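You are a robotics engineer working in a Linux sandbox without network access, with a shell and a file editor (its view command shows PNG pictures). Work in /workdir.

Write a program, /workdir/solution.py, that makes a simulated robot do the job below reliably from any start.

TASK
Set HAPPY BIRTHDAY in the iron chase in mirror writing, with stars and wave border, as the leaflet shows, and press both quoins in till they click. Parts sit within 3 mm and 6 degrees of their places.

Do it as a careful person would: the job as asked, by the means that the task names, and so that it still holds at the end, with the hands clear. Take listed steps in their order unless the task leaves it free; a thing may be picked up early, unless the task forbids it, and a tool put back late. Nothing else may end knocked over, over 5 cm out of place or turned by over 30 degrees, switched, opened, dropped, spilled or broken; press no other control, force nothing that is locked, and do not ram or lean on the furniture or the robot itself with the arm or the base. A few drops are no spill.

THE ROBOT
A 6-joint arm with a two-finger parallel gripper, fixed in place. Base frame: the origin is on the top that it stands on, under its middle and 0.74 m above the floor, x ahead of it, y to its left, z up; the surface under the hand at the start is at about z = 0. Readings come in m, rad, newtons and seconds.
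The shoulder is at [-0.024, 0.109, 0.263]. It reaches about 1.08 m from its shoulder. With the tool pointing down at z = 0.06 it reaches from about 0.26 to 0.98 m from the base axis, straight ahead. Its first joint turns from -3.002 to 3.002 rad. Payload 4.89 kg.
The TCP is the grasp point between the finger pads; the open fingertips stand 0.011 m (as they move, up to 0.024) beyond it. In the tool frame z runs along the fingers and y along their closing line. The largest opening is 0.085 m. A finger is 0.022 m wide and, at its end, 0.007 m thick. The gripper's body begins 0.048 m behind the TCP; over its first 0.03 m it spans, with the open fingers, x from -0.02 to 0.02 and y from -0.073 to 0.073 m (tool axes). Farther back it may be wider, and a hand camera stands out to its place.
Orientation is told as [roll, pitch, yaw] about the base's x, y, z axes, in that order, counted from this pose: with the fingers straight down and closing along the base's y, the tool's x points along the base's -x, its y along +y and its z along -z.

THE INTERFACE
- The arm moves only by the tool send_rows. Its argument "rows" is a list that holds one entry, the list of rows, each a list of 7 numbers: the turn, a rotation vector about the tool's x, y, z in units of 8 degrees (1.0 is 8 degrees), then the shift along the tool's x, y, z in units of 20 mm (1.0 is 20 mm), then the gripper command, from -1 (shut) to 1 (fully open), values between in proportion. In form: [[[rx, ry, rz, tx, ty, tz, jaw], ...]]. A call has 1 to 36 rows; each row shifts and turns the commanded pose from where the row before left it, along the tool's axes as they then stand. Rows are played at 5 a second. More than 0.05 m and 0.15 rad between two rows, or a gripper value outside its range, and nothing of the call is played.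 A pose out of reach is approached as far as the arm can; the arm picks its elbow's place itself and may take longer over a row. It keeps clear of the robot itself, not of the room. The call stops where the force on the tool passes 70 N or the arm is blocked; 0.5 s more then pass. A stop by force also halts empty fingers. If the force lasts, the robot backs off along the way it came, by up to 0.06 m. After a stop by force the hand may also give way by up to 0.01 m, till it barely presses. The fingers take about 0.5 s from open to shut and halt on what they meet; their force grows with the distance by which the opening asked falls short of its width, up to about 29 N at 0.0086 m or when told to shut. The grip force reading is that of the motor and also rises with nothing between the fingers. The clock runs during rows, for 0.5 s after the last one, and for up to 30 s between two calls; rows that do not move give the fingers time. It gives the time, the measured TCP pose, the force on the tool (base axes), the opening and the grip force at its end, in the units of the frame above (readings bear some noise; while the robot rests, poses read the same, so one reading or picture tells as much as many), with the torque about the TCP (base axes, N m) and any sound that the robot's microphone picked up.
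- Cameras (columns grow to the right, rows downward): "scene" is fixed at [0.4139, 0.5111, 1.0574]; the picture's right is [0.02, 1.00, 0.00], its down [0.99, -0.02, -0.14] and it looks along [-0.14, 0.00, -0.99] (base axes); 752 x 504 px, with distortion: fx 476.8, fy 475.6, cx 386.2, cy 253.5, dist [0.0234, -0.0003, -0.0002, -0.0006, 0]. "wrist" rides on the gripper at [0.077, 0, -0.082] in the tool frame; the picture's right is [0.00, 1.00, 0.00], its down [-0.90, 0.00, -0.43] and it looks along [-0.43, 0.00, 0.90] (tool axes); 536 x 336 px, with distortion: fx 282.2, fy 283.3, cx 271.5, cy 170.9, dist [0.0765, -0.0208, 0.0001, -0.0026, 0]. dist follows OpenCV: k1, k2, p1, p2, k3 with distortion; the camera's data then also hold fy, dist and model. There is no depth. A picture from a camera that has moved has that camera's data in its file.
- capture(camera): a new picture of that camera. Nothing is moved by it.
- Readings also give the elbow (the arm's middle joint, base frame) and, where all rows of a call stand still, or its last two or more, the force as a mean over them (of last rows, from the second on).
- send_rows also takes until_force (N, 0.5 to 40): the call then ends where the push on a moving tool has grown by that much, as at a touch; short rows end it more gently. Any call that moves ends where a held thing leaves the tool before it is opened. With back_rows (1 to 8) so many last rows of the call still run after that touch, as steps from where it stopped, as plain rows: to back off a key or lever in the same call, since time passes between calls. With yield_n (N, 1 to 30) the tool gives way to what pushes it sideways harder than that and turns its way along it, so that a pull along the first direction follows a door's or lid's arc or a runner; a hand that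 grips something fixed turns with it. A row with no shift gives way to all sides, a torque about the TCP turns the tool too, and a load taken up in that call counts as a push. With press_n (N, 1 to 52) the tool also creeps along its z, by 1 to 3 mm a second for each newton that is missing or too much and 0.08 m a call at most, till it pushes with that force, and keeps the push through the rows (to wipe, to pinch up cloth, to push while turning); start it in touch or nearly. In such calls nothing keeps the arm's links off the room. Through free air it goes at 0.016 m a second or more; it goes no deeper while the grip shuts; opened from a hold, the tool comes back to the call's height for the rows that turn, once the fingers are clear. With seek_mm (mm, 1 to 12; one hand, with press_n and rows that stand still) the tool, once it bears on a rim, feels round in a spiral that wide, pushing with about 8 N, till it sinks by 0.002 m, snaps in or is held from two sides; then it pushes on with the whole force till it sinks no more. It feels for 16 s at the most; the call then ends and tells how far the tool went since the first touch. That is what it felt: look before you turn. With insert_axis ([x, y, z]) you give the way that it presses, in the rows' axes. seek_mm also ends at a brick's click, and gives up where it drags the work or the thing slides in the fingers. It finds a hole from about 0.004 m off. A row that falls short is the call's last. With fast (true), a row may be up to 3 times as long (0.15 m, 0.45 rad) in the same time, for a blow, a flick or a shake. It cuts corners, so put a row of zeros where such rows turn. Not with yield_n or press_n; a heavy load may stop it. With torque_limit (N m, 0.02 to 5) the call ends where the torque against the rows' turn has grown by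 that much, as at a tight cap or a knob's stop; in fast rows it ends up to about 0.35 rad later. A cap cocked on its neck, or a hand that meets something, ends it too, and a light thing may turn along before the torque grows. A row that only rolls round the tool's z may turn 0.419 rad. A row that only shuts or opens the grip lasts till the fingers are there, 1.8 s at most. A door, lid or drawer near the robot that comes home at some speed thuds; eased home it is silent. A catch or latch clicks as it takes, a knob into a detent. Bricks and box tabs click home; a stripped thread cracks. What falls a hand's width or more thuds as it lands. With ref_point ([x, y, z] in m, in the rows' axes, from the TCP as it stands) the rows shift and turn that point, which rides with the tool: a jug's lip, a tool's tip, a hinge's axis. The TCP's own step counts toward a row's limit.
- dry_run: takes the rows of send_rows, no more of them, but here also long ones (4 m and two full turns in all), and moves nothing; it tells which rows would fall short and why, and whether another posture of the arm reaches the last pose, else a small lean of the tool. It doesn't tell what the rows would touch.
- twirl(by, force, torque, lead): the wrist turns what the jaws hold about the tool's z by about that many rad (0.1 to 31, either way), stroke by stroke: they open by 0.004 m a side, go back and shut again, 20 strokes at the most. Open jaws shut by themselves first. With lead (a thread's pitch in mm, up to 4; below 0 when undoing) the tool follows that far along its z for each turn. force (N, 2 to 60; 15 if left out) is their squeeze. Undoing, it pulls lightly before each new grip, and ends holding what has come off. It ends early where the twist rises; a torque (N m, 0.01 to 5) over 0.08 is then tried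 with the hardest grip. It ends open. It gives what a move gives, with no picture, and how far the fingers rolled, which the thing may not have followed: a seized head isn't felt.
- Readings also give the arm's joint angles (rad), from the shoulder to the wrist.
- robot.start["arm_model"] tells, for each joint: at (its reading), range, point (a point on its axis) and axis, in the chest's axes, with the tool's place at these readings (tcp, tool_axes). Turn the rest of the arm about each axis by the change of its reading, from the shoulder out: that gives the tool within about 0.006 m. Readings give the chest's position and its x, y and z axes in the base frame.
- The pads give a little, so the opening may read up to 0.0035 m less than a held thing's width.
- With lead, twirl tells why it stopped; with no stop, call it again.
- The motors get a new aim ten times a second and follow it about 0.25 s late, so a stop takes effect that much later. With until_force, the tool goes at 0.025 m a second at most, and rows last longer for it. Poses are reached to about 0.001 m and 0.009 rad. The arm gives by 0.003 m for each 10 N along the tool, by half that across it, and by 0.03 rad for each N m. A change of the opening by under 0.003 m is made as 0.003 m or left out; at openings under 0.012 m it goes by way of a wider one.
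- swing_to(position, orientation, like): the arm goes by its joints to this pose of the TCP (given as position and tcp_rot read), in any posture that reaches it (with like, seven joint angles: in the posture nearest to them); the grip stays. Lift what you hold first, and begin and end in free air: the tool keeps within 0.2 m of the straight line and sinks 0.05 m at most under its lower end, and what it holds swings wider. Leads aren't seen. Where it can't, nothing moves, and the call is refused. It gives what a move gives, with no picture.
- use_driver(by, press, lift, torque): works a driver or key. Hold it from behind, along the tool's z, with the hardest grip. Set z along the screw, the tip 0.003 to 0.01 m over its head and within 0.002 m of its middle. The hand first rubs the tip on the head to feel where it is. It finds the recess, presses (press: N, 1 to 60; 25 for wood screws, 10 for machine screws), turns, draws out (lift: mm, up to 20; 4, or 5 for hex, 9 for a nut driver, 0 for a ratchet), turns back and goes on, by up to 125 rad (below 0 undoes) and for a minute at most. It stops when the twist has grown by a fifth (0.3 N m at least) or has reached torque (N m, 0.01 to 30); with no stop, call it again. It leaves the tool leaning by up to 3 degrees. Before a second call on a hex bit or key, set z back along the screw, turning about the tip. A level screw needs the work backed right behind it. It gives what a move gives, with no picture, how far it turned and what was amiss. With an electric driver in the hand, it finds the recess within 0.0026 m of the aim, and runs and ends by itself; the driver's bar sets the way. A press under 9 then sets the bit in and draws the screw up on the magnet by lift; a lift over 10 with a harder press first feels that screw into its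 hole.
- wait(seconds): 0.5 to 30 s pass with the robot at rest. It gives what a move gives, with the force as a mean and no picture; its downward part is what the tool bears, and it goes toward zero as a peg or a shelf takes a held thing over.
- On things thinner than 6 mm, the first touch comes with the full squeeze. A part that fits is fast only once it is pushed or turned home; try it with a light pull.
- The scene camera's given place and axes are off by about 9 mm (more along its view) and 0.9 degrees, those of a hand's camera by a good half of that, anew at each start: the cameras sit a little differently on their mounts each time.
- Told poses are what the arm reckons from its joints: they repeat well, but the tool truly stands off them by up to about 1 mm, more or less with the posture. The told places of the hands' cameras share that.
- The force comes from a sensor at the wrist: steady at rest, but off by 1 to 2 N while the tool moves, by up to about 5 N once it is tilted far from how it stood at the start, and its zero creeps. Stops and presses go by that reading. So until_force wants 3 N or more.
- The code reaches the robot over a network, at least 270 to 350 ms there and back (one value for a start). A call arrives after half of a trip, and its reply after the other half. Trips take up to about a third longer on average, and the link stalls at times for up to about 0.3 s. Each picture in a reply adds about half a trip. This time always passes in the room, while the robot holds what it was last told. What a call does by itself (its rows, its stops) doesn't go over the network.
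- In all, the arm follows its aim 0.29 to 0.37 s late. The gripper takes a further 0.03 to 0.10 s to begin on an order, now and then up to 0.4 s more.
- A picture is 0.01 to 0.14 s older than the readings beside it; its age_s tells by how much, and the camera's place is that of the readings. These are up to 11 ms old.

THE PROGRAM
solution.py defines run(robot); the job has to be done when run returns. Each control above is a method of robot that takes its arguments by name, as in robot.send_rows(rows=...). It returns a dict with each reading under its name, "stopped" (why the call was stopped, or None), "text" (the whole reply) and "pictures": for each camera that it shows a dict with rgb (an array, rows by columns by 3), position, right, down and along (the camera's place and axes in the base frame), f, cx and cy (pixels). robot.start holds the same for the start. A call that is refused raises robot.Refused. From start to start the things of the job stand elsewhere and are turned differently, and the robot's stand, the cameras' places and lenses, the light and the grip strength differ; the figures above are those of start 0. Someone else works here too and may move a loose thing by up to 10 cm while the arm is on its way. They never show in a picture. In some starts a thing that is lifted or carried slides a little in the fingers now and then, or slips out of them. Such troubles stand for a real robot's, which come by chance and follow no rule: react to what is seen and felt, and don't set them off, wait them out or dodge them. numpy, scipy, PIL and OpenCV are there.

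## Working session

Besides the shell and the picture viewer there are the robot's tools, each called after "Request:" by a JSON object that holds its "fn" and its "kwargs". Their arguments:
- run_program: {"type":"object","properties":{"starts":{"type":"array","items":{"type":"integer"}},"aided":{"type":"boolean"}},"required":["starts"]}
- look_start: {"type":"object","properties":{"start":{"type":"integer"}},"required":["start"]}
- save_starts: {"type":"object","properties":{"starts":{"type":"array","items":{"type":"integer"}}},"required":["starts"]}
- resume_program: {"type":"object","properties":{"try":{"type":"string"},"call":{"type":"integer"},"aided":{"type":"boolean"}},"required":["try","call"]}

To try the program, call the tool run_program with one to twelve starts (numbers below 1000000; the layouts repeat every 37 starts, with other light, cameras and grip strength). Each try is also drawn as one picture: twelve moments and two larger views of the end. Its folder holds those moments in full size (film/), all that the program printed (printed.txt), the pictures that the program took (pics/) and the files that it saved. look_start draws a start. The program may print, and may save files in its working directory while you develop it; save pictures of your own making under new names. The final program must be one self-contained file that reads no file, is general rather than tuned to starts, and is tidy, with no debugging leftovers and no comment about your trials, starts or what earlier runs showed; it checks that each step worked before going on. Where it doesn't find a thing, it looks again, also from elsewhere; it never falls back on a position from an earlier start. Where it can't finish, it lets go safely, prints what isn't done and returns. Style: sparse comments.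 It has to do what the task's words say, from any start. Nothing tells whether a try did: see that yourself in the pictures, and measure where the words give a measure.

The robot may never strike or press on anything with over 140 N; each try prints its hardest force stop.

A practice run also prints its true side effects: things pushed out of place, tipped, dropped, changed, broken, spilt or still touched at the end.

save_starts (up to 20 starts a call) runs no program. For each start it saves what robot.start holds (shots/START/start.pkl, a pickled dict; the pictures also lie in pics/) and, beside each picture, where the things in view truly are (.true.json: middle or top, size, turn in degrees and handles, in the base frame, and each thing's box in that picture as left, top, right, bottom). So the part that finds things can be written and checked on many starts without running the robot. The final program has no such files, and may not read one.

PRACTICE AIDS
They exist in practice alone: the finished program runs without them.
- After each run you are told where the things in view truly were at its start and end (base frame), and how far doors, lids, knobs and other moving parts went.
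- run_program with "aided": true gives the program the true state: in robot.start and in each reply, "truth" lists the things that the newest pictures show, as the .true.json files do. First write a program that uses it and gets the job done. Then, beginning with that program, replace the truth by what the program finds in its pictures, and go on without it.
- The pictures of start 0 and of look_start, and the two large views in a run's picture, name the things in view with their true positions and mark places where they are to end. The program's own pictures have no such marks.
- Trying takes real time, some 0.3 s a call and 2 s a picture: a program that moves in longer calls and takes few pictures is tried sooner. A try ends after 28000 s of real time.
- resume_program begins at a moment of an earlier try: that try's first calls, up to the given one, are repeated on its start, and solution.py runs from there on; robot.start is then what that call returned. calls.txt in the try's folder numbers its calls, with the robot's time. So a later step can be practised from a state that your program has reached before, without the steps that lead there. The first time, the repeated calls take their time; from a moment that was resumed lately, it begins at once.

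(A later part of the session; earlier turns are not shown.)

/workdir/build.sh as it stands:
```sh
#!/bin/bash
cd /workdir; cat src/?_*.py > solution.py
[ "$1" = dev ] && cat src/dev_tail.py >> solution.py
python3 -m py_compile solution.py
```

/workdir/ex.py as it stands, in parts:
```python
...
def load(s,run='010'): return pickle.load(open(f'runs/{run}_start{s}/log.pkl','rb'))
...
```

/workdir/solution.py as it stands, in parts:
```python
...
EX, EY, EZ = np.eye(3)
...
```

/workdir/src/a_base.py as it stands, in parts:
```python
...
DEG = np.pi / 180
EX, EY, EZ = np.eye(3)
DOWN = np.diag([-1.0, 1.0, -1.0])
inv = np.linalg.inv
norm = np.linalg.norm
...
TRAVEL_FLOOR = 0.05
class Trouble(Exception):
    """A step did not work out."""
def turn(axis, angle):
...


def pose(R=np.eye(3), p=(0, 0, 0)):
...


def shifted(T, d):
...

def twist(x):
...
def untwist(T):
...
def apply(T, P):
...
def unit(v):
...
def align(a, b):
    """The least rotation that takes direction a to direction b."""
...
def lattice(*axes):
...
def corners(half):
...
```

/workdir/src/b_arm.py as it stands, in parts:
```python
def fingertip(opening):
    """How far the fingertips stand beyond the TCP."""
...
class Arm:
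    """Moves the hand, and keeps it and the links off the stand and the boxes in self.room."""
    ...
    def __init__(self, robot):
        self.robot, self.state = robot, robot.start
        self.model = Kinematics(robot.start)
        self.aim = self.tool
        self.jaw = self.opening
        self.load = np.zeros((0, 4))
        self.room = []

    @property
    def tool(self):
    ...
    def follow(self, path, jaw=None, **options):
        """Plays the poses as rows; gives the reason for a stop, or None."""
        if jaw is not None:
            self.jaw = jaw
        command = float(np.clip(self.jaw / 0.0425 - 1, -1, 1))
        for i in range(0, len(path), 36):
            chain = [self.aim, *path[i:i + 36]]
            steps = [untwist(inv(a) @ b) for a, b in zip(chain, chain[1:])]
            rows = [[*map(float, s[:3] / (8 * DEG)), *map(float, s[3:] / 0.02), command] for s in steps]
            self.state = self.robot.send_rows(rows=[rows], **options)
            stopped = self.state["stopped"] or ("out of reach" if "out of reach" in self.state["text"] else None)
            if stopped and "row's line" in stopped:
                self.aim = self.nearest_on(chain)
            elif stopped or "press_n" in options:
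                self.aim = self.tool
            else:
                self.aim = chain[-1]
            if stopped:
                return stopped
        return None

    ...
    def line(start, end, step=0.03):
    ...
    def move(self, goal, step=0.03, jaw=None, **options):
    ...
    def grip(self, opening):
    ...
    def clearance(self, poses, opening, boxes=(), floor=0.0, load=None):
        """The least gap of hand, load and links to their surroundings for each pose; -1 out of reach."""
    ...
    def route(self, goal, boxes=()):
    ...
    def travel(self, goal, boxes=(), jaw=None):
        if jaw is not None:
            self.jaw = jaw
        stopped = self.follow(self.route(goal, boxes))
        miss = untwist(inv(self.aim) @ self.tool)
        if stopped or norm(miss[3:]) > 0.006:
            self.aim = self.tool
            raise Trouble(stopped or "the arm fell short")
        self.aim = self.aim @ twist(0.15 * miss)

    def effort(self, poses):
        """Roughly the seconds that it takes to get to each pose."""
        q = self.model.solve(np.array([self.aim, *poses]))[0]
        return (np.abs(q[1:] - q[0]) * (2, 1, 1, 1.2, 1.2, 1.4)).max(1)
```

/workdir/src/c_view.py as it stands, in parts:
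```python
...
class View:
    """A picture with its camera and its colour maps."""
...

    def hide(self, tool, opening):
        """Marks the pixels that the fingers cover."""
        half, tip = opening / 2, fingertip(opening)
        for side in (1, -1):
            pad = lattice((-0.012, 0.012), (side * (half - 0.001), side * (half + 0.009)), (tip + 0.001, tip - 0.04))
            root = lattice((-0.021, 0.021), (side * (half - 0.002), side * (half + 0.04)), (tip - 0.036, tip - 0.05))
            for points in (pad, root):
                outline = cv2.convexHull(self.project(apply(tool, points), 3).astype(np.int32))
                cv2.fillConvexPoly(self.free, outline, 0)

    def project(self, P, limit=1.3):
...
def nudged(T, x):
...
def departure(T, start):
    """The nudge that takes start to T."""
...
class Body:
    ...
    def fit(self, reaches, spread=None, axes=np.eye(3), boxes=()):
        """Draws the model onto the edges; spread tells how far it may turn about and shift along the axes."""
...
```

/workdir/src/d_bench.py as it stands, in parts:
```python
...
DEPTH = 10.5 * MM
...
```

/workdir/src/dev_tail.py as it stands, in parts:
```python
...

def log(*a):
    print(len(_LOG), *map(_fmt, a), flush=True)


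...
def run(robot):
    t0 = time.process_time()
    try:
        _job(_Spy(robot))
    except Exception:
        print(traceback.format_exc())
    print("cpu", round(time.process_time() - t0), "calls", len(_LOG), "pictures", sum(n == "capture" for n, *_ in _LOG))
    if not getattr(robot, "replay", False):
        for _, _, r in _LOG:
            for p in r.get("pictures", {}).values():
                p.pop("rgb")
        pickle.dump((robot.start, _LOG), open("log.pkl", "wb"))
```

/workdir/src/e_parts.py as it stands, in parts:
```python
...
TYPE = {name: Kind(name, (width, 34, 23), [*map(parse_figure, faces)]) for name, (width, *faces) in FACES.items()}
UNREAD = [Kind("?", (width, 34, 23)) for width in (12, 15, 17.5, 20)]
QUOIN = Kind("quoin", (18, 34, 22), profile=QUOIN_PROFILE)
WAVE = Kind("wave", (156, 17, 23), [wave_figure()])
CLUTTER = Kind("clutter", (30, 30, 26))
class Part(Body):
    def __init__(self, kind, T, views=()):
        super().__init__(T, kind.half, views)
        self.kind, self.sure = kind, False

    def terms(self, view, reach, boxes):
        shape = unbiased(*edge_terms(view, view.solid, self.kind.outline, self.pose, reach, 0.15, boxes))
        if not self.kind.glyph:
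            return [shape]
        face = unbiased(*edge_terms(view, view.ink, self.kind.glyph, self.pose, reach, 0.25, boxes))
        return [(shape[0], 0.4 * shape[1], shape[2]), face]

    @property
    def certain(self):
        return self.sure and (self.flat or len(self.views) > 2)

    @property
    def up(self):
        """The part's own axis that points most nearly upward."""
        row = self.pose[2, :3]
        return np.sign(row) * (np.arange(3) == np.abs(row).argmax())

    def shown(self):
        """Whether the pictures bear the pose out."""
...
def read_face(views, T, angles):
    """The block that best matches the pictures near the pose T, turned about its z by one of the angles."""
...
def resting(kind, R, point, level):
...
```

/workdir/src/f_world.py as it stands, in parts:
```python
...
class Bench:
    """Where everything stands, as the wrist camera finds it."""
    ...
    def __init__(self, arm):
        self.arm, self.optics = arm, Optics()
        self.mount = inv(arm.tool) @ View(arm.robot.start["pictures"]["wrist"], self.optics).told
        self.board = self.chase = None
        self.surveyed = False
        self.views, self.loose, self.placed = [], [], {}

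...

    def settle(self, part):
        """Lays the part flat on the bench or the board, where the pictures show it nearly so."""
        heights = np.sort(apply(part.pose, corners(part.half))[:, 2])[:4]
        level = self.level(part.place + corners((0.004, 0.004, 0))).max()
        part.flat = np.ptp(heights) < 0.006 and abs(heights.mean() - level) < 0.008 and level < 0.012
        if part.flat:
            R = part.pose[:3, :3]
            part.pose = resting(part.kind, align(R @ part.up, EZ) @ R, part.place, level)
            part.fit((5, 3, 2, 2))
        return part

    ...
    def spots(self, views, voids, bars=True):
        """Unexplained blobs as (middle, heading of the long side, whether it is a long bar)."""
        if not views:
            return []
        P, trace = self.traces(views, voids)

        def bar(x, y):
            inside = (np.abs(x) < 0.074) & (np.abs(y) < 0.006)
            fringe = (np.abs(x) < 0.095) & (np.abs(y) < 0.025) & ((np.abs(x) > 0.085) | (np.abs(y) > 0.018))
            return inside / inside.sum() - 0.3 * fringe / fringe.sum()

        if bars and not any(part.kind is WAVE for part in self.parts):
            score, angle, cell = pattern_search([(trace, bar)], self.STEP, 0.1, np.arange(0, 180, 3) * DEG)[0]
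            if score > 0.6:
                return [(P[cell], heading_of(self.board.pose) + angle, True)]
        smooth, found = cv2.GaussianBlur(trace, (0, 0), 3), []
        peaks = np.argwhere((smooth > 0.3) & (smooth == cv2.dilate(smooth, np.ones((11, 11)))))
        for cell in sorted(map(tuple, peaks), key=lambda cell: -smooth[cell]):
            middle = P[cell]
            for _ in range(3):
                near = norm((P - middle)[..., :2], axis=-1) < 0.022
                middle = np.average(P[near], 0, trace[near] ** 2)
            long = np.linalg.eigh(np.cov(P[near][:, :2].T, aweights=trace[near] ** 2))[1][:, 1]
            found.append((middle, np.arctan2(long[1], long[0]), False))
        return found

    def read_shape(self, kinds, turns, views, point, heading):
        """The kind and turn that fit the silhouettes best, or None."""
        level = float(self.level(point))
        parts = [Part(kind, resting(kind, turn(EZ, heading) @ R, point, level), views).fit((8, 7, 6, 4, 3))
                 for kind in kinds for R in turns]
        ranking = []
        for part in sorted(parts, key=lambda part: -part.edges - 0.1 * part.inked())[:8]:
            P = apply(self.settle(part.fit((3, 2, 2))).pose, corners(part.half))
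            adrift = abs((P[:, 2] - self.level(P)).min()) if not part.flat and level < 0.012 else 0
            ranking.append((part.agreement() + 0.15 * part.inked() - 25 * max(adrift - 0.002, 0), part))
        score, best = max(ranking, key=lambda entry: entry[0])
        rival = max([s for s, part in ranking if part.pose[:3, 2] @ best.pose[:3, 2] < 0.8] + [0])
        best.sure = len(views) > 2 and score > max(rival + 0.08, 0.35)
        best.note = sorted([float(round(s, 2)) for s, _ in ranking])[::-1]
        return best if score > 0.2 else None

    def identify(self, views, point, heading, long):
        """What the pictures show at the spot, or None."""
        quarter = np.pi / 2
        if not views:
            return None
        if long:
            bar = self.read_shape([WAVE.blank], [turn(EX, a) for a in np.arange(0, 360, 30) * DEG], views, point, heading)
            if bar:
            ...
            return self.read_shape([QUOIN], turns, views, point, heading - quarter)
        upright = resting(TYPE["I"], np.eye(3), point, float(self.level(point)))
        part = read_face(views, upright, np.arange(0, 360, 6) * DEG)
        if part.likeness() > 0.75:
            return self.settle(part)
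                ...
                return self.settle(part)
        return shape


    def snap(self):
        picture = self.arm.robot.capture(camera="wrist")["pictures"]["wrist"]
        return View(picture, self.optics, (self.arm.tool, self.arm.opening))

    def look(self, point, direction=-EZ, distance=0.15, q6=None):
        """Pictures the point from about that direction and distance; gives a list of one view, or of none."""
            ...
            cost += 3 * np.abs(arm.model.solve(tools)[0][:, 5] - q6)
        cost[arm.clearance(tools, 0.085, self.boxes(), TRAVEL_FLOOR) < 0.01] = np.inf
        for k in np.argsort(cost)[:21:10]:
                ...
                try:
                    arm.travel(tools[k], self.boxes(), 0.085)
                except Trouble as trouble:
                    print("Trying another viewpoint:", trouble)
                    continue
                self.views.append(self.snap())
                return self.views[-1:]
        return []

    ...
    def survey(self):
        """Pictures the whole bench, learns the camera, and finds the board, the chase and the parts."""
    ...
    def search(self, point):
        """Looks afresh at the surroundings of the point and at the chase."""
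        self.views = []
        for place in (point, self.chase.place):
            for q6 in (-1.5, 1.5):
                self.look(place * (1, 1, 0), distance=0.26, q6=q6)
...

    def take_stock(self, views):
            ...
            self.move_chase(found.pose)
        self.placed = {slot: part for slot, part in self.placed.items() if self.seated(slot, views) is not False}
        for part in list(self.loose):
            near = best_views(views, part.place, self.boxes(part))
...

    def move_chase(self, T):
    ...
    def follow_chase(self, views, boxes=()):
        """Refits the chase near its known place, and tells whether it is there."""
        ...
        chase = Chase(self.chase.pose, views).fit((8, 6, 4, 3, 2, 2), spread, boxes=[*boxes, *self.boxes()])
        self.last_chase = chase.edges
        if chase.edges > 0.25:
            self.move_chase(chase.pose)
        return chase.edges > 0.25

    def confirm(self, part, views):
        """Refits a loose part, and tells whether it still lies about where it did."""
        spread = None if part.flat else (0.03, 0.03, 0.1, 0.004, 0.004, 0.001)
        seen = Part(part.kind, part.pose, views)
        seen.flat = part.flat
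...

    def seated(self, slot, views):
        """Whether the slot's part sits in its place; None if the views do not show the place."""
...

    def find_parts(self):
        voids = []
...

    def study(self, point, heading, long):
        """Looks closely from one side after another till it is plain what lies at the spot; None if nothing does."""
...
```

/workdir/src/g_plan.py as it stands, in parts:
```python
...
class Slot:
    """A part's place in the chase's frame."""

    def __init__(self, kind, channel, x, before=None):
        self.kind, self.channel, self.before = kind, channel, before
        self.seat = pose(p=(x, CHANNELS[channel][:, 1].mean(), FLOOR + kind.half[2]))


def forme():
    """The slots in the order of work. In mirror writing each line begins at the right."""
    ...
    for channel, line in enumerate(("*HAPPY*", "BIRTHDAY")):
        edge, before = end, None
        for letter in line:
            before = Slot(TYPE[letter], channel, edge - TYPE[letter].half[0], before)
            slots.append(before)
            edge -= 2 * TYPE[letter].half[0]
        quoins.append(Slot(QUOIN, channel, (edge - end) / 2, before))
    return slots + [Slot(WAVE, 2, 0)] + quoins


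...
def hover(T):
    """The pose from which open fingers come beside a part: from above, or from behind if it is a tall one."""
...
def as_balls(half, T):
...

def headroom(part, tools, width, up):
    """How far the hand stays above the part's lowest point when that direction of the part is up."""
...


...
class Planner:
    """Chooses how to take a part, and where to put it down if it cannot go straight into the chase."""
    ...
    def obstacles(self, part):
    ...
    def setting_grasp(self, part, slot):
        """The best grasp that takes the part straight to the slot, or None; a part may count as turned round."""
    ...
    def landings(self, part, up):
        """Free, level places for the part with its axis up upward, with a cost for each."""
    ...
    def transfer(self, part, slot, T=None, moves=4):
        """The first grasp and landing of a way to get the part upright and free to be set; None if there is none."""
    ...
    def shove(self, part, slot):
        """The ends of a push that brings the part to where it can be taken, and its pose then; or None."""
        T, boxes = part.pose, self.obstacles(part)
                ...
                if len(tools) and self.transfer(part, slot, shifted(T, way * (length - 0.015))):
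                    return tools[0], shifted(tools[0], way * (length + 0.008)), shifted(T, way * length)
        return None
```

View /workdir/v/a.png

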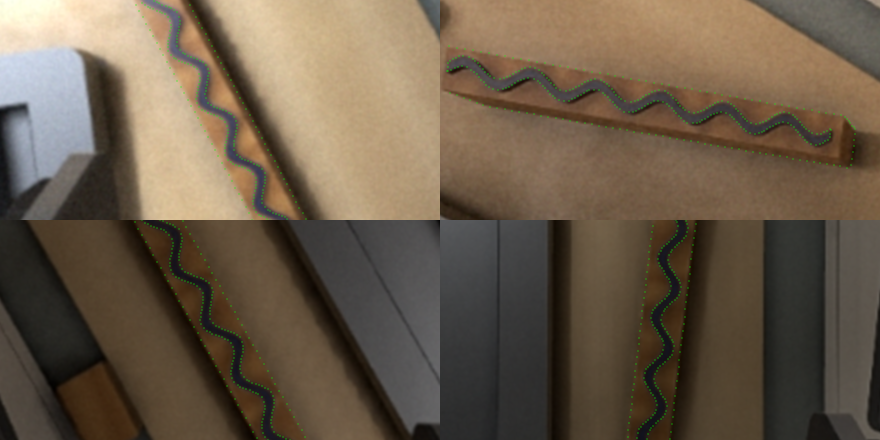

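```bash
cd /workdir; python3 - <<'E'
p='/workdir/src/b_arm.py';s=open(p).read()
s=s.replace("""        self.room = []

""","""        self.room, self.clicks = [], 0

""")
s=s.replace("""            stopped = self.state["stopped"] or""","""            self.clicks += any(sound in str(self.state.get("heard")) for sound in ("snap", "click"))
            stopped = self.state["stopped"] or""")
a=s.index("        stopped = self.follow(self.route(goal, boxes))");b=s.index("    def effort(")
s=s[:a]+'''        for _ in range(2):
            stopped = self.follow(self.route(goal, boxes))
            if not stopped and norm((self.aim - self.tool)[:3, 3]) > 0.006:
                log("short", (self.aim - self.tool)[:3, 3], self.state["text"][-150:])
                stopped = self.follow([self.aim] * 3)
            if stopped:
                raise Trouble(stopped)
            miss = untwist(inv(self.aim) @ self.tool)
            if norm(miss[3:]) < 0.006:
                self.aim = self.aim @ twist(0.15 * miss)
                return
            self.aim = self.tool
        raise Trouble("the arm fell short")

'''+s[b:]
open(p,'w').write(s)

p='/workdir/src/c_view.py';s=open(p).read()
s=s.replace('''    def hide(self, tool, opening):
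        """Marks the pixels that the fingers cover."""
        half, tip = opening / 2, fingertip(opening)
''','''    def hide(self, tool, opening, load=()):
        """Marks the pixels that the fingers and their load cover."""
        half, tip = opening / 2, fingertip(opening)
        shapes = [(load[:, None, :3] + corners([0.004] * 3)).reshape(-1, 3)] if len(load) else []
''')
s=s.replace('''            for points in (pad, root):
                outline = cv2.convexHull(self.project(apply(tool, points), 3).astype(np.int32))
                cv2.fillConvexPoly(self.free, outline, 0)
''','''            shapes += [pad, root]
        for points in shapes:
            outline = cv2.convexHull(self.project(apply(tool, points), 3).astype(np.int32))
            cv2.fillConvexPoly(self.free, outline, 0)
''')
open(p,'w').write(s)

p='/workdir/src/d_bench.py';s=open(p).read()
s=s.replace('''    @property
    def bars(self):''','''    def ends_seen(self, boxes):
        """The share found of the edges across the channels, which alone fix the place along them."""
        found = np.zeros(0)
        for view in self.views:
            for _, weight, J in self.terms(view, 2, boxes):
                found = np.r_[found, weight[np.abs(unit(J[:, 3:6]) @ self.pose[:3, 1]) < 0.01]]
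        return found.sum() / max(len(found), 10)

    @property
    def bars(self):''')
open(p,'w').write(s)

p='/workdir/src/e_parts.py';s=open(p).read()
s=s.replace("self.kind, self.sure = kind, False","self.kind, self.sure, self.staged = kind, False, False")
open(p,'w').write(s)

p='/workdir/src/f_world.py';s=open(p).read()
s=s.replace("self.views, self.loose, self.placed = [], [], {}","self.views, self.loose, self.placed, self.locked = [], [], {}, set()")
s=s.replace('''    def settle(self, part):''','''    def floors(self, point):
        """The heights on which a part at the point may rest."""
        level = float(self.level(point))
        return [level, level - DEPTH] if level > 0.012 else [level]

    def settle(self, part):''')
s=s.replace("""                 for kind in kinds for R in turns]""","""                 for kind in kinds for R in turns for level in self.floors(point)]""")
s=s.replace('''        """The kind and turn that fit the silhouettes best, or None."""
        level = float(self.level(point))
''','''        """The kind and turn that fit the silhouettes best, or None."""
''')
s=s.replace("if not part.flat and level < 0.012 else 0","if not part.flat and self.level(P).max() < 0.012 else 0")
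s=s.replace('''        upright = resting(TYPE["I"], np.eye(3), point, float(self.level(point)))
        part = read_face(views, upright, np.arange(0, 360, 6) * DEG)
''','''        uprights = [resting(TYPE["I"], np.eye(3), point, level) for level in self.floors(point)]
        part = max((read_face(views, T, np.arange(0, 360, 6) * DEG) for T in uprights), key=Part.likeness)
''')
s=s.replace('''        return shape


    def snap(self):
        picture = self.arm.robot.capture(camera="wrist")["pictures"]["wrist"]
        return View(picture, self.optics, (self.arm.tool, self.arm.opening))
''','''        return shape

    def snap(self, hidden=()):
        picture = self.arm.robot.capture(camera="wrist")["pictures"]["wrist"]
        return View(picture, self.optics, (self.arm.tool, self.arm.opening, hidden))
''')
s=s.replace("cost[arm.clearance(tools, 0.085, self.boxes(), TRAVEL_FLOOR) < 0.01] = np.inf","cost[arm.clearance(tools, 0.085, self.boxes(), TRAVEL_FLOOR, arm.load) < 0.01] = np.inf")
s=s.replace('''                    arm.travel(tools[k], self.boxes(), 0.085)
                except Trouble as trouble:
                    print("Trying another viewpoint:", trouble)
                    continue
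                self.views.append(self.snap())
''','''                    arm.travel(tools[k], self.boxes(), 0 if len(arm.load) else 0.085)
                except Trouble as trouble:
                    print("Trying another viewpoint:", trouble)
                    continue
                self.views.append(self.snap(arm.load))
''')
s=s.replace('''        self.placed = {slot: part for slot, part in self.placed.items() if self.seated(slot, views) is not False}
''','''        for slot in [slot for slot in self.placed if slot.channel not in self.locked]:
            if self.seated(slot, views) is False and not self.checked_closely(slot):
                del self.placed[slot]
''')
s=s.replace('''        self.last_chase = chase.edges
        if chase.edges > 0.25:
            self.move_chase(chase.pose)
        return chase.edges > 0.25
''','''        self.last_chase = np.array([chase.edges, chase.ends_seen([*boxes, *self.boxes()])]) / 10
        found = chase.edges > 0.22 and chase.ends_seen([*boxes, *self.boxes()]) > 0.1
        if found:
            self.move_chase(chase.pose)
        return found
''')
s=s.replace('''    def find_parts(self):''','''    def checked_closely(self, slot):
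        """Whether the slot's part sits in its place, by new pictures from close above."""
        seat = self.chase.pose @ slot.seat
        for lean in (0, 0.4, -0.4):
            views = self.look(seat[:3, 3], unit(lean * seat[:3, 1] - EZ), 0.17)
            self.follow_chase(views)
            ok = self.seated(slot, views)
            log("closely", slot.kind.name, ok, self.last_seen, self.last_miss)
            if ok:
                return True
        return False

    def find_parts(self):''')
open(p,'w').write(s)
E
cat > src/h_job.py <<'E'
class Compositor:
    """Carries out the job, slot by slot."""

    def __init__(self, robot):
        self.arm = Arm(robot)
        self.bench = Bench(self.arm)
        self.planner = Planner(self.bench)
        self.slots = forme()
        self.held = self.grasp = self.in_hand = None
        self.focus, self.proofed = None, False

    @property
    def empty(self):
        return [slot for slot in self.slots if slot not in self.bench.placed]

    @property
    def unlocked(self):
        return [slot for slot in self.slots if slot.kind is QUOIN and slot.channel not in self.bench.locked]

    @property
    def gripping(self):
        return self.held is not None and abs(self.arm.opening - self.grasp.width) < 0.005

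    def touched(self, path, **options):
        """Follows the path; tells whether a touch ended the move."""
        stopped = self.arm.follow(path, **options)
        if stopped and any(reason in stopped for reason in ("left the tool", "blocked", "out of reach")):
            raise Trouble(stopped)
        return bool(stopped)

    def feel(self, goal, force, step=0.001):
        return self.touched(self.arm.line(self.arm.aim, goal, step), until_force=force)

    def rise(self):
        self.touched(self.arm.line(self.arm.aim, hover(self.arm.aim), 0.015))

    def take(self, part, grasp):
        """Picks the part up; gives False if a last look shows that the plan has to be made anew."""
        arm, bench, planned = self.arm, self.bench, part.pose
        self.focus = part.place
        arm.travel(hover(planned @ grasp.tool), bench.boxes(), grasp.opening)
        ok = bench.confirm(part, [bench.snap()])
        log("confirm", part.kind.name, ok, bench.last_seen, untwist(inv(planned) @ bench.last_seen.pose))
        if not ok and not bench.confirm(part, bench.look(part.place)):
            bench.loose.remove(part)
            raise Trouble(f"'{part.kind.name}' is not where it was")
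        if displacement(part.half, part.pose, planned) > 0.004:
            return False
        goal = part.pose @ grasp.tool
        if not ok:
            arm.travel(hover(goal), bench.boxes(), grasp.opening)
        bench.loose.remove(part)
        self.touched([hover(goal), *arm.line(hover(goal), goal, 0.005)], until_force=8)
        if norm((arm.tool - goal)[:3, 3]) > 0.003:
            raise Trouble("the fingers met something")
        in_hand = inv(arm.tool) @ part.pose
        arm.grip(0)
        log("grip", arm.opening, grasp.width, untwist(inv(goal) @ arm.tool))
        if not -0.0045 < arm.opening - grasp.width < 0.0045:
            arm.grip(max(grasp.opening, arm.opening + 0.008))
            raise Trouble(f"'{part.kind.name}' is not between the fingers as planned")
        R, p = in_hand[:3, :3], in_hand[:3, 3]
        closing = R[:, np.abs(R[1]).argmax()]
        self.held, self.grasp, grasp.width = part, grasp, arm.opening
        self.hold(pose(align(closing * np.sign(closing[1]), EY) @ R, p * (1, 0, 1)))
        self.rise()
        return True

    def hold(self, in_hand):
        self.in_hand, self.arm.load = in_hand, as_balls(self.held.half, in_hand)

    def inspect(self):
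        """Pictures the held part, and notes it if it has slid between the fingers."""
        view, tool, part = self.bench.snap(), self.arm.tool, self.held
        if not self.gripping:
            raise Trouble("the held thing left the tool")
        seen = Part(part.kind, tool @ self.in_hand, [view])
        seen.fit((12, 10, 7, 5, 3, 2, 2), (0.002, 0.1, 0.002, 0.003, 0.001, 0.003), tool[:3, :3])
        slid = departure(inv(tool) @ seen.pose, self.in_hand)
        log("inspect", seen.shown(), seen, slid)
        if seen.shown() and (norm(slid[3:]) > 0.004 or abs(slid[1]) > (0.03 if part.kind is WAVE else 0.12)):
            self.hold(nudged(self.in_hand, slid * (0, 1, 0, 1, 0, 1)))
            log("SLID")
        return view

    def let_go(self):
        T = self.arm.tool @ self.in_hand
        self.held, self.arm.load = None, np.zeros((0, 4))
        self.arm.grip(self.grasp.width + 0.008)
        self.rise()
        return T

    def put_down(self, landing):
        arm, bench, part = self.arm, self.bench, self.held
        arm.travel(hover(landing @ inv(self.in_hand)), bench.boxes())
        self.inspect()
        self.focus, goal = landing[:3, 3], landing @ inv(self.in_hand)
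        self.touched([hover(goal), *arm.line(hover(goal), shifted(goal, 0.007 * EZ), 0.005)], until_force=8)
        if (arm.tool - goal)[2, 3] > 0.011:
            raise Trouble("something is in the way of putting a part down")
        self.feel(shifted(goal, -0.006 * EZ), 3)
        T = self.let_go()
        long = T[:3, int(part.kind is not WAVE)]
        if part.kind is WAVE and abs(long[2]) > 0.9:
            part.pose, part.flat = resting(WAVE, landing[:3, :3], T[:3, 3], float(bench.level(T[:3, 3]))), True
        else:
            bench.views = []
            part = bench.study(T[:3, 3], np.arctan2(long[1], long[0]), part.kind is WAVE)
        log("staged", part, part and part.up, untwist(inv(landing) @ T))
        if part is None:
            raise Trouble("a part is not where it was put down")
        part.staged = True
        bench.loose.append(part)

    def push(self, part, start, end):
        """Pushes the part along with the shut fingertips, then finds it again."""
        arm, bench = self.arm, self.bench
        self.focus = part.place
        arm.travel(hover(start), bench.boxes(), 0)
        bench.loose.remove(part)
        if self.feel(start, 6, 0.005):
            raise Trouble("the fingers met something")
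        hit = self.feel(end, 6, 0.005)
        way = (arm.tool - start)[:3, 3]
        log("pushed", hit, way)
        self.touched([shifted(arm.aim, -0.004 * unit(way))])
        self.rise()
        self.focus = part.place + way
        bench.search(self.focus)

    def steer(self, goal, normal):
        """Trims the hand's place across the normal till it reads as the goal does."""
        arm = self.arm
        for _ in range(3):
            miss = (goal - arm.tool)[:3, 3]
            miss -= normal * (miss @ normal)
            if norm(miss) < 0.001 and abs(miss @ self.bench.chase.pose[:3, 1]) < 0.0003:
                break
            self.touched([shifted(arm.aim, 0.8 * miss)])

    def offset(self, slot, point=(0, 0, 0)):
        """How far a point of the held part is from where it belongs, in the chase's axes."""
        return apply(inv(self.bench.chase.pose @ slot.seat) @ self.arm.tool @ self.in_hand, point) - point

    def sink(self, slot, height, point):
        """Lowers the held part till the point is that far above its place, feeling for the channel on the way."""
        arm, normal = self.arm, self.bench.chase.pose[:3, 2]
        for force in (4, 8):
            if self.offset(slot, point)[2] > height + 0.003:
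                hit = self.feel(shifted(arm.aim, normal * (height - self.offset(slot, point)[2])), force)
                log("sink", force, hit, self.offset(slot, point), arm.state["force"])
        if self.offset(slot, point)[2] > DEPTH - 0.0035:
            self.touched([arm.aim] * 3, press_n=8, seek_mm=3, insert_axis=list(-normal @ arm.aim[:3, :3]))
            log("seek", str(arm.state["stopped"])[:40], self.offset(slot, point))
        return self.offset(slot, point)[2] < DEPTH - 0.0035

    def slide(self, slot):
        """Slides the held part to the right till it touches."""
        right = self.bench.chase.pose[:3, 0]
        for force in (3, 6):
            hit = self.feel(shifted(self.arm.aim, right * (0.002 - self.offset(slot)[0])), force)
            log("slide", hit, self.offset(slot), np.round(self.arm.state["force"] @ self.bench.chase.pose[:3, :3], 1).tolist())
            if self.offset(slot)[0] > -0.0015:
                break

    def insert(self, slot):
        """Lowers the held part a little left of its place and slides it home; the wave goes in right end first."""
        arm, bench, kind = self.arm, self.bench, slot.kind
        tip = np.array([1, 0, -1]) * kind.half
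        lead = pose(p=(-0.005 * (kind is not QUOIN), 0, 0))

        def tilted(degrees):
            return pose(p=tip) @ pose(turn(EY, degrees * DEG * (kind is WAVE))) @ pose(p=-tip)

        def held_at(height):
            return bench.chase.pose @ slot.seat @ pose(p=EZ * height) @ lead @ tilted(4) @ inv(self.in_hand)

        for _ in range(3):
            arm.travel(held_at(0.04), bench.boxes())
            self.focus = bench.chase.place
            view = self.inspect()
            slid = departure(self.in_hand, inv(self.grasp.tool))
            if norm(slid[3:]) > 0.009 or norm(slid[:3]) > 0.2:
                raise Trouble(f"'{kind.name}' has slid between the fingers")
            before = bench.chase.pose
            found = bench.follow_chase([view], [(arm.tool @ self.in_hand, kind.half)])
            log("chase", bench.last_chase, untwist(inv(before) @ bench.chase.pose))
            if not found and not bench.follow_chase(bench.look(bench.chase.place, distance=0.22)):
                raise Trouble("the chase is not where it was")
            if not found:
                arm.travel(held_at(0.04), bench.boxes())
            normal, brink = bench.chase.pose[:3, 2], held_at(DEPTH + 0.004)
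            self.touched([held_at(0.035), *arm.line(held_at(0.035), brink, 0.005)], until_force=7)
            log("brink", bool(arm.state["stopped"]), self.offset(slot, tip))
            if self.offset(slot, tip)[2] < DEPTH + 0.008:
                self.steer(brink, normal)
                if self.sink(slot, 0.004 if kind is WAVE else -0.001, tip):
                    break
            self.touched(arm.line(arm.aim, shifted(arm.aim, 0.03 * normal), 0.01))
        else:
            raise Trouble(f"'{kind.name}' does not go into its channel")
        if kind is WAVE:
            self.slide(slot)
            start = arm.aim @ self.in_hand
            hit = self.touched([start @ tilted(-a) @ inv(self.in_hand) for a in np.linspace(0, 4, 13)], until_force=8)
            log("level", hit, self.offset(slot, tip), self.offset(slot, tip * (-1, 1, 1)), arm.state["moment"])
            self.feel(shifted(arm.aim, -normal * (self.offset(slot)[2] + 0.002)), 8)
            log("down", self.offset(slot, tip), self.offset(slot, tip * (-1, 1, 1)), arm.state["moment"])
        elif kind is not QUOIN:
            self.touched([shifted(arm.aim, normal * 0.0015)])
            self.slide(slot)
        part, self.proofed = self.held, False
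        self.let_go()
        part.pose, bench.placed[slot] = bench.chase.pose @ slot.seat, part
        view = bench.snap()
        bench.follow_chase([view])
        ok = bench.seated(slot, [view])
        log("seated", kind.name, ok, bench.last_seen, bench.last_miss, bench.last_chase)
        if not ok and not bench.checked_closely(slot):
            del bench.placed[slot]
            raise Trouble(f"'{kind.name}' does not sit in its place")

    def press(self, slot):
        """Presses the quoin in with the shut fingertips till it clicks."""
        arm, bench = self.arm, self.bench
        self.focus, clicks = bench.chase.place, arm.clicks
        top = bench.chase.pose @ slot.seat @ pose(p=(-0.001, 0, QUOIN.half[2] + fingertip(0) + 0.01))
        tools = np.array([top @ pose(turn(EY, pitch * DEG) @ turn(EZ, roll * DEG) @ DOWN)
                          for pitch, roll in lattice((0, -10, 10), (90, -90))])
        blocked = np.minimum(arm.clearance(tools, 0), arm.clearance(hover(tools), 0)) < 0.002
        goal = tools[(arm.effort(tools) + 100 * blocked + 10 * (np.arange(6) > 1)).argmin()]
        arm.travel(hover(goal), bench.boxes(), 0)
        if not self.feel(goal, 8, 0.005):
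            self.steer(goal, top[:3, 2])
            self.feel(shifted(arm.aim, -0.014 * top[:3, 2]), 6)
        for force in (25, 35, 45):
            self.touched([arm.aim] * 8, press_n=force)
            log("press", force, apply(inv(bench.chase.pose @ slot.seat), apply(arm.tool, EZ * fingertip(0))), arm.state["force"])
            if arm.clicks > clicks:
                bench.locked.add(slot.channel)
                break
        self.rise()
        if slot.channel not in bench.locked:
            raise Trouble("the quoin did not click")

    def shift(self, part):
        """Moves the part to a free place, turning it toward upright; else pushes it, or makes room round it."""
        wanted = {slot.kind: slot for slot in reversed(self.empty)}
        others = [other for other in self.bench.loose if (other.kind in wanted or other.kind in UNREAD) and not other.staged]
        for mover in [part, *sorted(set(others) - {part}, key=lambda other: norm(other.place - part.place))[:3]]:
            plan = self.planner.transfer(mover, wanted.get(mover.kind))
            if plan:
                grasp, landing = plan
                log("shift", mover, mover.pose[2, :3], apply(inv(self.bench.board.pose), mover.place), "lean", -(mover.pose @ grasp.tool)[2, 2], -(landing @ grasp.tool)[2, 2], "to", landing[2, :3], apply(inv(self.bench.board.pose), landing[:3, 3]))
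                if self.take(mover, grasp):
                    self.put_down(landing)
                return
            plan = mover is part and self.planner.shove(part, wanted.get(part.kind))
            if plan:
                log("shove", part, part.pose[2, :3], apply(inv(self.bench.board.pose), part.place))
                self.push(part, *plan)
                return
        part.sure, self.focus = False, part.place
        raise Trouble(f"'{part.kind.name}' cannot be taken where it lies")

    def fill(self, slot):
        """Takes the next step toward filling the slot."""
        bench = self.bench
        fitting = [part for part in bench.loose if part.kind is slot.kind]
        if not fitting and slot.kind in TYPE.values():
            fitting = [part for part in bench.loose if part.kind in UNREAD]
        if not fitting:
            self.focus = None
            raise Trouble(f"'{slot.kind.name}' is not found")
        fitting.sort(key=lambda part: (not part.staged, norm(part.place - bench.chase.place)))
        for part in fitting:
            grasp = part.kind is slot.kind and part.up[2] > 0 and self.planner.setting_grasp(part, slot)
            if grasp:
                if self.take(part, grasp):
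                    self.insert(slot)
                return
        self.shift(fitting[0])

    def step(self):
        bench = self.bench
        strays = [part for part in bench.loose if part.kind is not CLUTTER and bench.level(part.place) > 0.012]
        if strays and self.empty:
            self.shift(min(strays, key=lambda part: part.place @ bench.chase.pose[:3, 0]))
        elif self.empty:
            self.fill(self.empty[0])
        elif not self.proofed:
            bench.search(bench.chase.place)
            self.proofed = True
        else:
            self.press(self.unlocked[0])

    def lift_clear(self):
        arm = self.arm
        if not self.gripping:
            self.held, arm.load = None, np.zeros((0, 4))
        if arm.clearance([arm.aim], arm.opening, floor=0.045, load=arm.load)[0] < 0 and arm.aim[2, 3] < 0.2:
            self.rise()

    def free_hand(self):
        if self.gripping:
            arm, part = self.arm, self.held
            poses, cost = self.planner.landings(part, self.held.up)
            put, boxes = poses @ inv(self.in_hand), self.planner.obstacles(part)
            cost += 100 * (np.minimum(arm.clearance(put, self.grasp.opening, boxes), arm.clearance(hover(put), self.grasp.opening, boxes)) < 0.001)
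            self.put_down(poses[(cost + 0.2 * arm.effort(put)).argmin()])

    def recover(self, everywhere):
        """Finds out afresh how things stand, and ends with an empty hand."""
        self.lift_clear()
        if everywhere or self.focus is None:
            self.bench.survey()
        else:
            self.bench.search(self.focus)
        for part in self.bench.loose:
            log("part", part, apply(inv(self.bench.board.pose), part.place), part.pose[2, :3])
        self.free_hand()

    def work(self):
        """Goes on as long as it gets further."""
        best, idle, lost = 0, 0, True
        while idle < 36 and (self.empty or self.unlocked):
            try:
                if lost:
                    self.recover(idle > 18)
                else:
                    self.step()
                idle, lost = idle + 1, False
            except (Trouble, self.arm.robot.Refused) as trouble:
                print("Looking again:", trouble)
                log("trouble", self.arm.state["time"])
                if self.held and not self.gripping:
                    self.focus = self.arm.tool[:3, 3]
                idle, lost = idle + 3, True
            done = len(self.bench.placed) + len(self.bench.locked)
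            if done > best:
                best, idle = done, 0

    def retire(self):
        """Lets go, lifts the hand clear and tells what is not done."""
        arm, bench = self.arm, self.bench
        try:
            self.lift_clear()
            self.free_hand()
        except (Trouble, arm.robot.Refused):
            if self.gripping:
                arm.move(shifted(arm.aim, -EZ * arm.aim[2, 3]), 0.003, until_force=4)
                self.let_go()
        if bench.surveyed:
            views = bench.look(bench.chase.place, distance=0.22)
            if bench.follow_chase(views):
                for slot in list(bench.placed):
                    if bench.seated(slot, views) is False and not bench.checked_closely(slot):
                        del bench.placed[slot]
                    log("final", slot.kind.name, bench.last_seen, bench.last_miss)
        for slot in self.empty:
            print(f"Not done: '{slot.kind.name}' is not set in line {slot.channel + 1}.")
        for slot in self.unlocked:
            print(f"Not done: the quoin of line {slot.channel + 1} is not pressed in.")
        if not self.empty and not self.unlocked:
            print("The forme is set, and both quoins have clicked.")


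def run(robot):
    job = Compositor(robot)
    try:
        job.work()
    finally:
        job.retire()
E
python3 - <<'E'
p='/workdir/src/g_plan.py';s=open(p).read()
s=s.replace("shifted(tools[0], way * (length + 0.008)), shifted(T, way * length)","shifted(tools[0], way * (length + 0.008))")
s=s.replace('''"""The ends of a push that brings the part to where it can be taken, and its pose then; or None."""''','''"""The ends of a push that brings the part to where it can be taken, or None."""''')
s=s.replace('''def headroom(''','''def displacement(half, a, b):
    return norm(apply(a, corners(half)) - apply(b, corners(half)), axis=1).max()


def headroom(''')
s=s.replace("""    def __init__(self, kind, channel, x, before=None):
        self.kind, self.channel, self.before = kind, channel, before
""","""    def __init__(self, kind, channel, x):
        self.kind, self.channel = kind, channel
""")
s=s.replace("""        edge, before = end, None
        for letter in line:
            before = Slot(TYPE[letter], channel, edge - TYPE[letter].half[0], before)
            slots.append(before)
""","""        edge = end
        for letter in line:
            slots.append(Slot(TYPE[letter], channel, edge - TYPE[letter].half[0]))
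""")
s=s.replace("(edge - end) / 2, before))","(edge - end) / 2))")
open(p,'w').write(s)
p='/workdir/src/f_world.py';s=open(p).read()
s=s.replace('''        spread = None if part.flat else (0.03, 0.03, 0.1, 0.004, 0.004, 0.001)
''','''        if not views:
            return False
        spread = None if part.flat else (0.03, 0.03, 0.1, 0.004, 0.004, 0.001)
''')
s=s.replace("""        for place in (point, self.chase.place):
""","""        for place in [point] * int(norm((point - self.chase.place)[:2]) > 0.02) + [self.chase.place]:
""")
open(p,'w').write(s)
p='/workdir/src/dev_tail.py';s=open(p).read()
s=s.replace('''    print("cpu",''','''    print("time", [r["time"] for *_, r in _LOG if "time" in r][-1], "cpu",''')
open(p,'w').write(s)
E
sed -n '/def ends_seen/,/return/p' src/d_bench.py; grep -n "across \* np.abs(gain)" src/c_view.py; ./build.sh dev
```

```text
    def ends_seen(self, boxes):
        """The share found of the edges across the channels, which alone fix the place along them."""
        found = np.zeros(0)
        for view in self.views:
            for _, weight, J in self.terms(view, 2, boxes):
                found = np.r_[found, weight[np.abs(unit(J[:, 3:6]) @ self.pose[:3, 1]) < 0.01]]
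        return found.sum() / max(len(found), 10)
110:        return offset, np.maximum(b, 0), across * np.abs(gain)
```

```bash
cd /workdir; python3 - <<'E'
p='/workdir/src/h_job.py';s=open(p).read()
a=s.index("        top = bench.chase.pose @ slot.seat @ pose(p=(-0.001");b=s.index("        arm.travel(hover(goal), bench.boxes(), 0)\n        if not self.feel(goal, 8")
s=s[:a]+'''        top = bench.chase.pose @ slot.seat @ pose(p=(-0.001, 0, QUOIN.half[2] + 0.01))
        turns = lattice((0, -12, 12), (0, -12, 12), (90, -90)) * DEG
        tools = np.array([top @ pose(turn(EX, a) @ turn(EY, b) @ turn(EZ, c) @ DOWN) for a, b, c in turns])
        tools = tools @ pose(p=-EZ * fingertip(0))
        blocked = np.minimum(arm.clearance(tools, 0), arm.clearance(hover(tools), 0)) < 0.002
        goal = tools[(arm.effort(tools) + 100 * blocked + 60 * norm(turns[:, :2], axis=1)).argmin()]
'''+s[b:]
s=s.replace("""        if arm.clearance([arm.aim], arm.opening, floor=0.045, load=arm.load)[0] < 0 and arm.aim[2, 3] < 0.2:
            self.rise()
""","""        height = arm.aim[2, 3]
        if height < 0.06 or (height < 0.16 and arm.clearance([hover(arm.aim)], arm.opening) > 0.002):
            self.rise()
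""")
open(p,'w').write(s)
p='/workdir/src/b_arm.py';s=open(p).read()
a=s.index("        for _ in range(2):\n            stopped = self.follow(self.route(goal, boxes))");b=s.index("    def effort(")
s=s[:a]+'''        for _ in range(3):
            stopped = self.follow(self.route(goal, boxes))
            if stopped:
                raise Trouble(stopped)
            miss = untwist(inv(self.aim) @ self.tool)
            if norm(miss[3:]) < 0.003:
                self.aim = self.aim @ twist(0.15 * miss)
                return
            log("short", miss)
            self.follow([self.aim] * 2)
            self.aim = self.tool
        raise Trouble("the arm fell short")

'''+s[b:]
s=s.replace('''        if jaw is not None:
            self.jaw = jaw
        for _ in range(3):''','''        """Goes through free air; there the commanded pose is the measured one, whatever earlier pushes left."""
        if jaw is not None:
            self.jaw = jaw
        for _ in range(3):''')
open(p,'w').write(s)
p='/workdir/src/dev_tail.py';s=open(p).read()
s=s.replace('''def log(*a):
    print(len(_LOG), *map(_fmt, a), flush=True)
''','''_OUT = []
_print = print


def print(*a):
    _OUT.append(" ".join(map(str, (len(_LOG), *a))))


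def log(*a):
    print(*map(_fmt, a))
''')
s=s.replace('''    if not getattr(robot, "replay", False):
''','''    open("out.txt", "w").write("\\n".join(_OUT))
    _print(sum("Looking again" in x for x in _OUT), "troubles;", *_OUT[-2:])
    if not getattr(robot, "replay", False):
''')
open(p,'w').write(s)
E
./build.sh dev; python3 - <<'E'
import re
s=open('/workdir/solution.py').read()
import ast,builtins
t=ast.parse(s);names={n.id for n in ast.walk(t) if isinstance(n,ast.Name) and isinstance(n.ctx,ast.Load)}
defs={n.id for n in ast.walk(t) if isinstance(n,ast.Name) and isinstance(n.ctx,ast.Store)}|{n.name for n in ast.walk(t) if isinstance(n,(ast.FunctionDef,ast.ClassDef))}|{n.arg for n in ast.walk(t) if isinstance(n,ast.arg)}|{(a.asname or a.name) for n in ast.walk(t) if isinstance(n,(ast.Import,ast.ImportFrom)) for a in n.names}|set(dir(builtins))
print(names-defs)
E
```

```text
{'trouble'}
```

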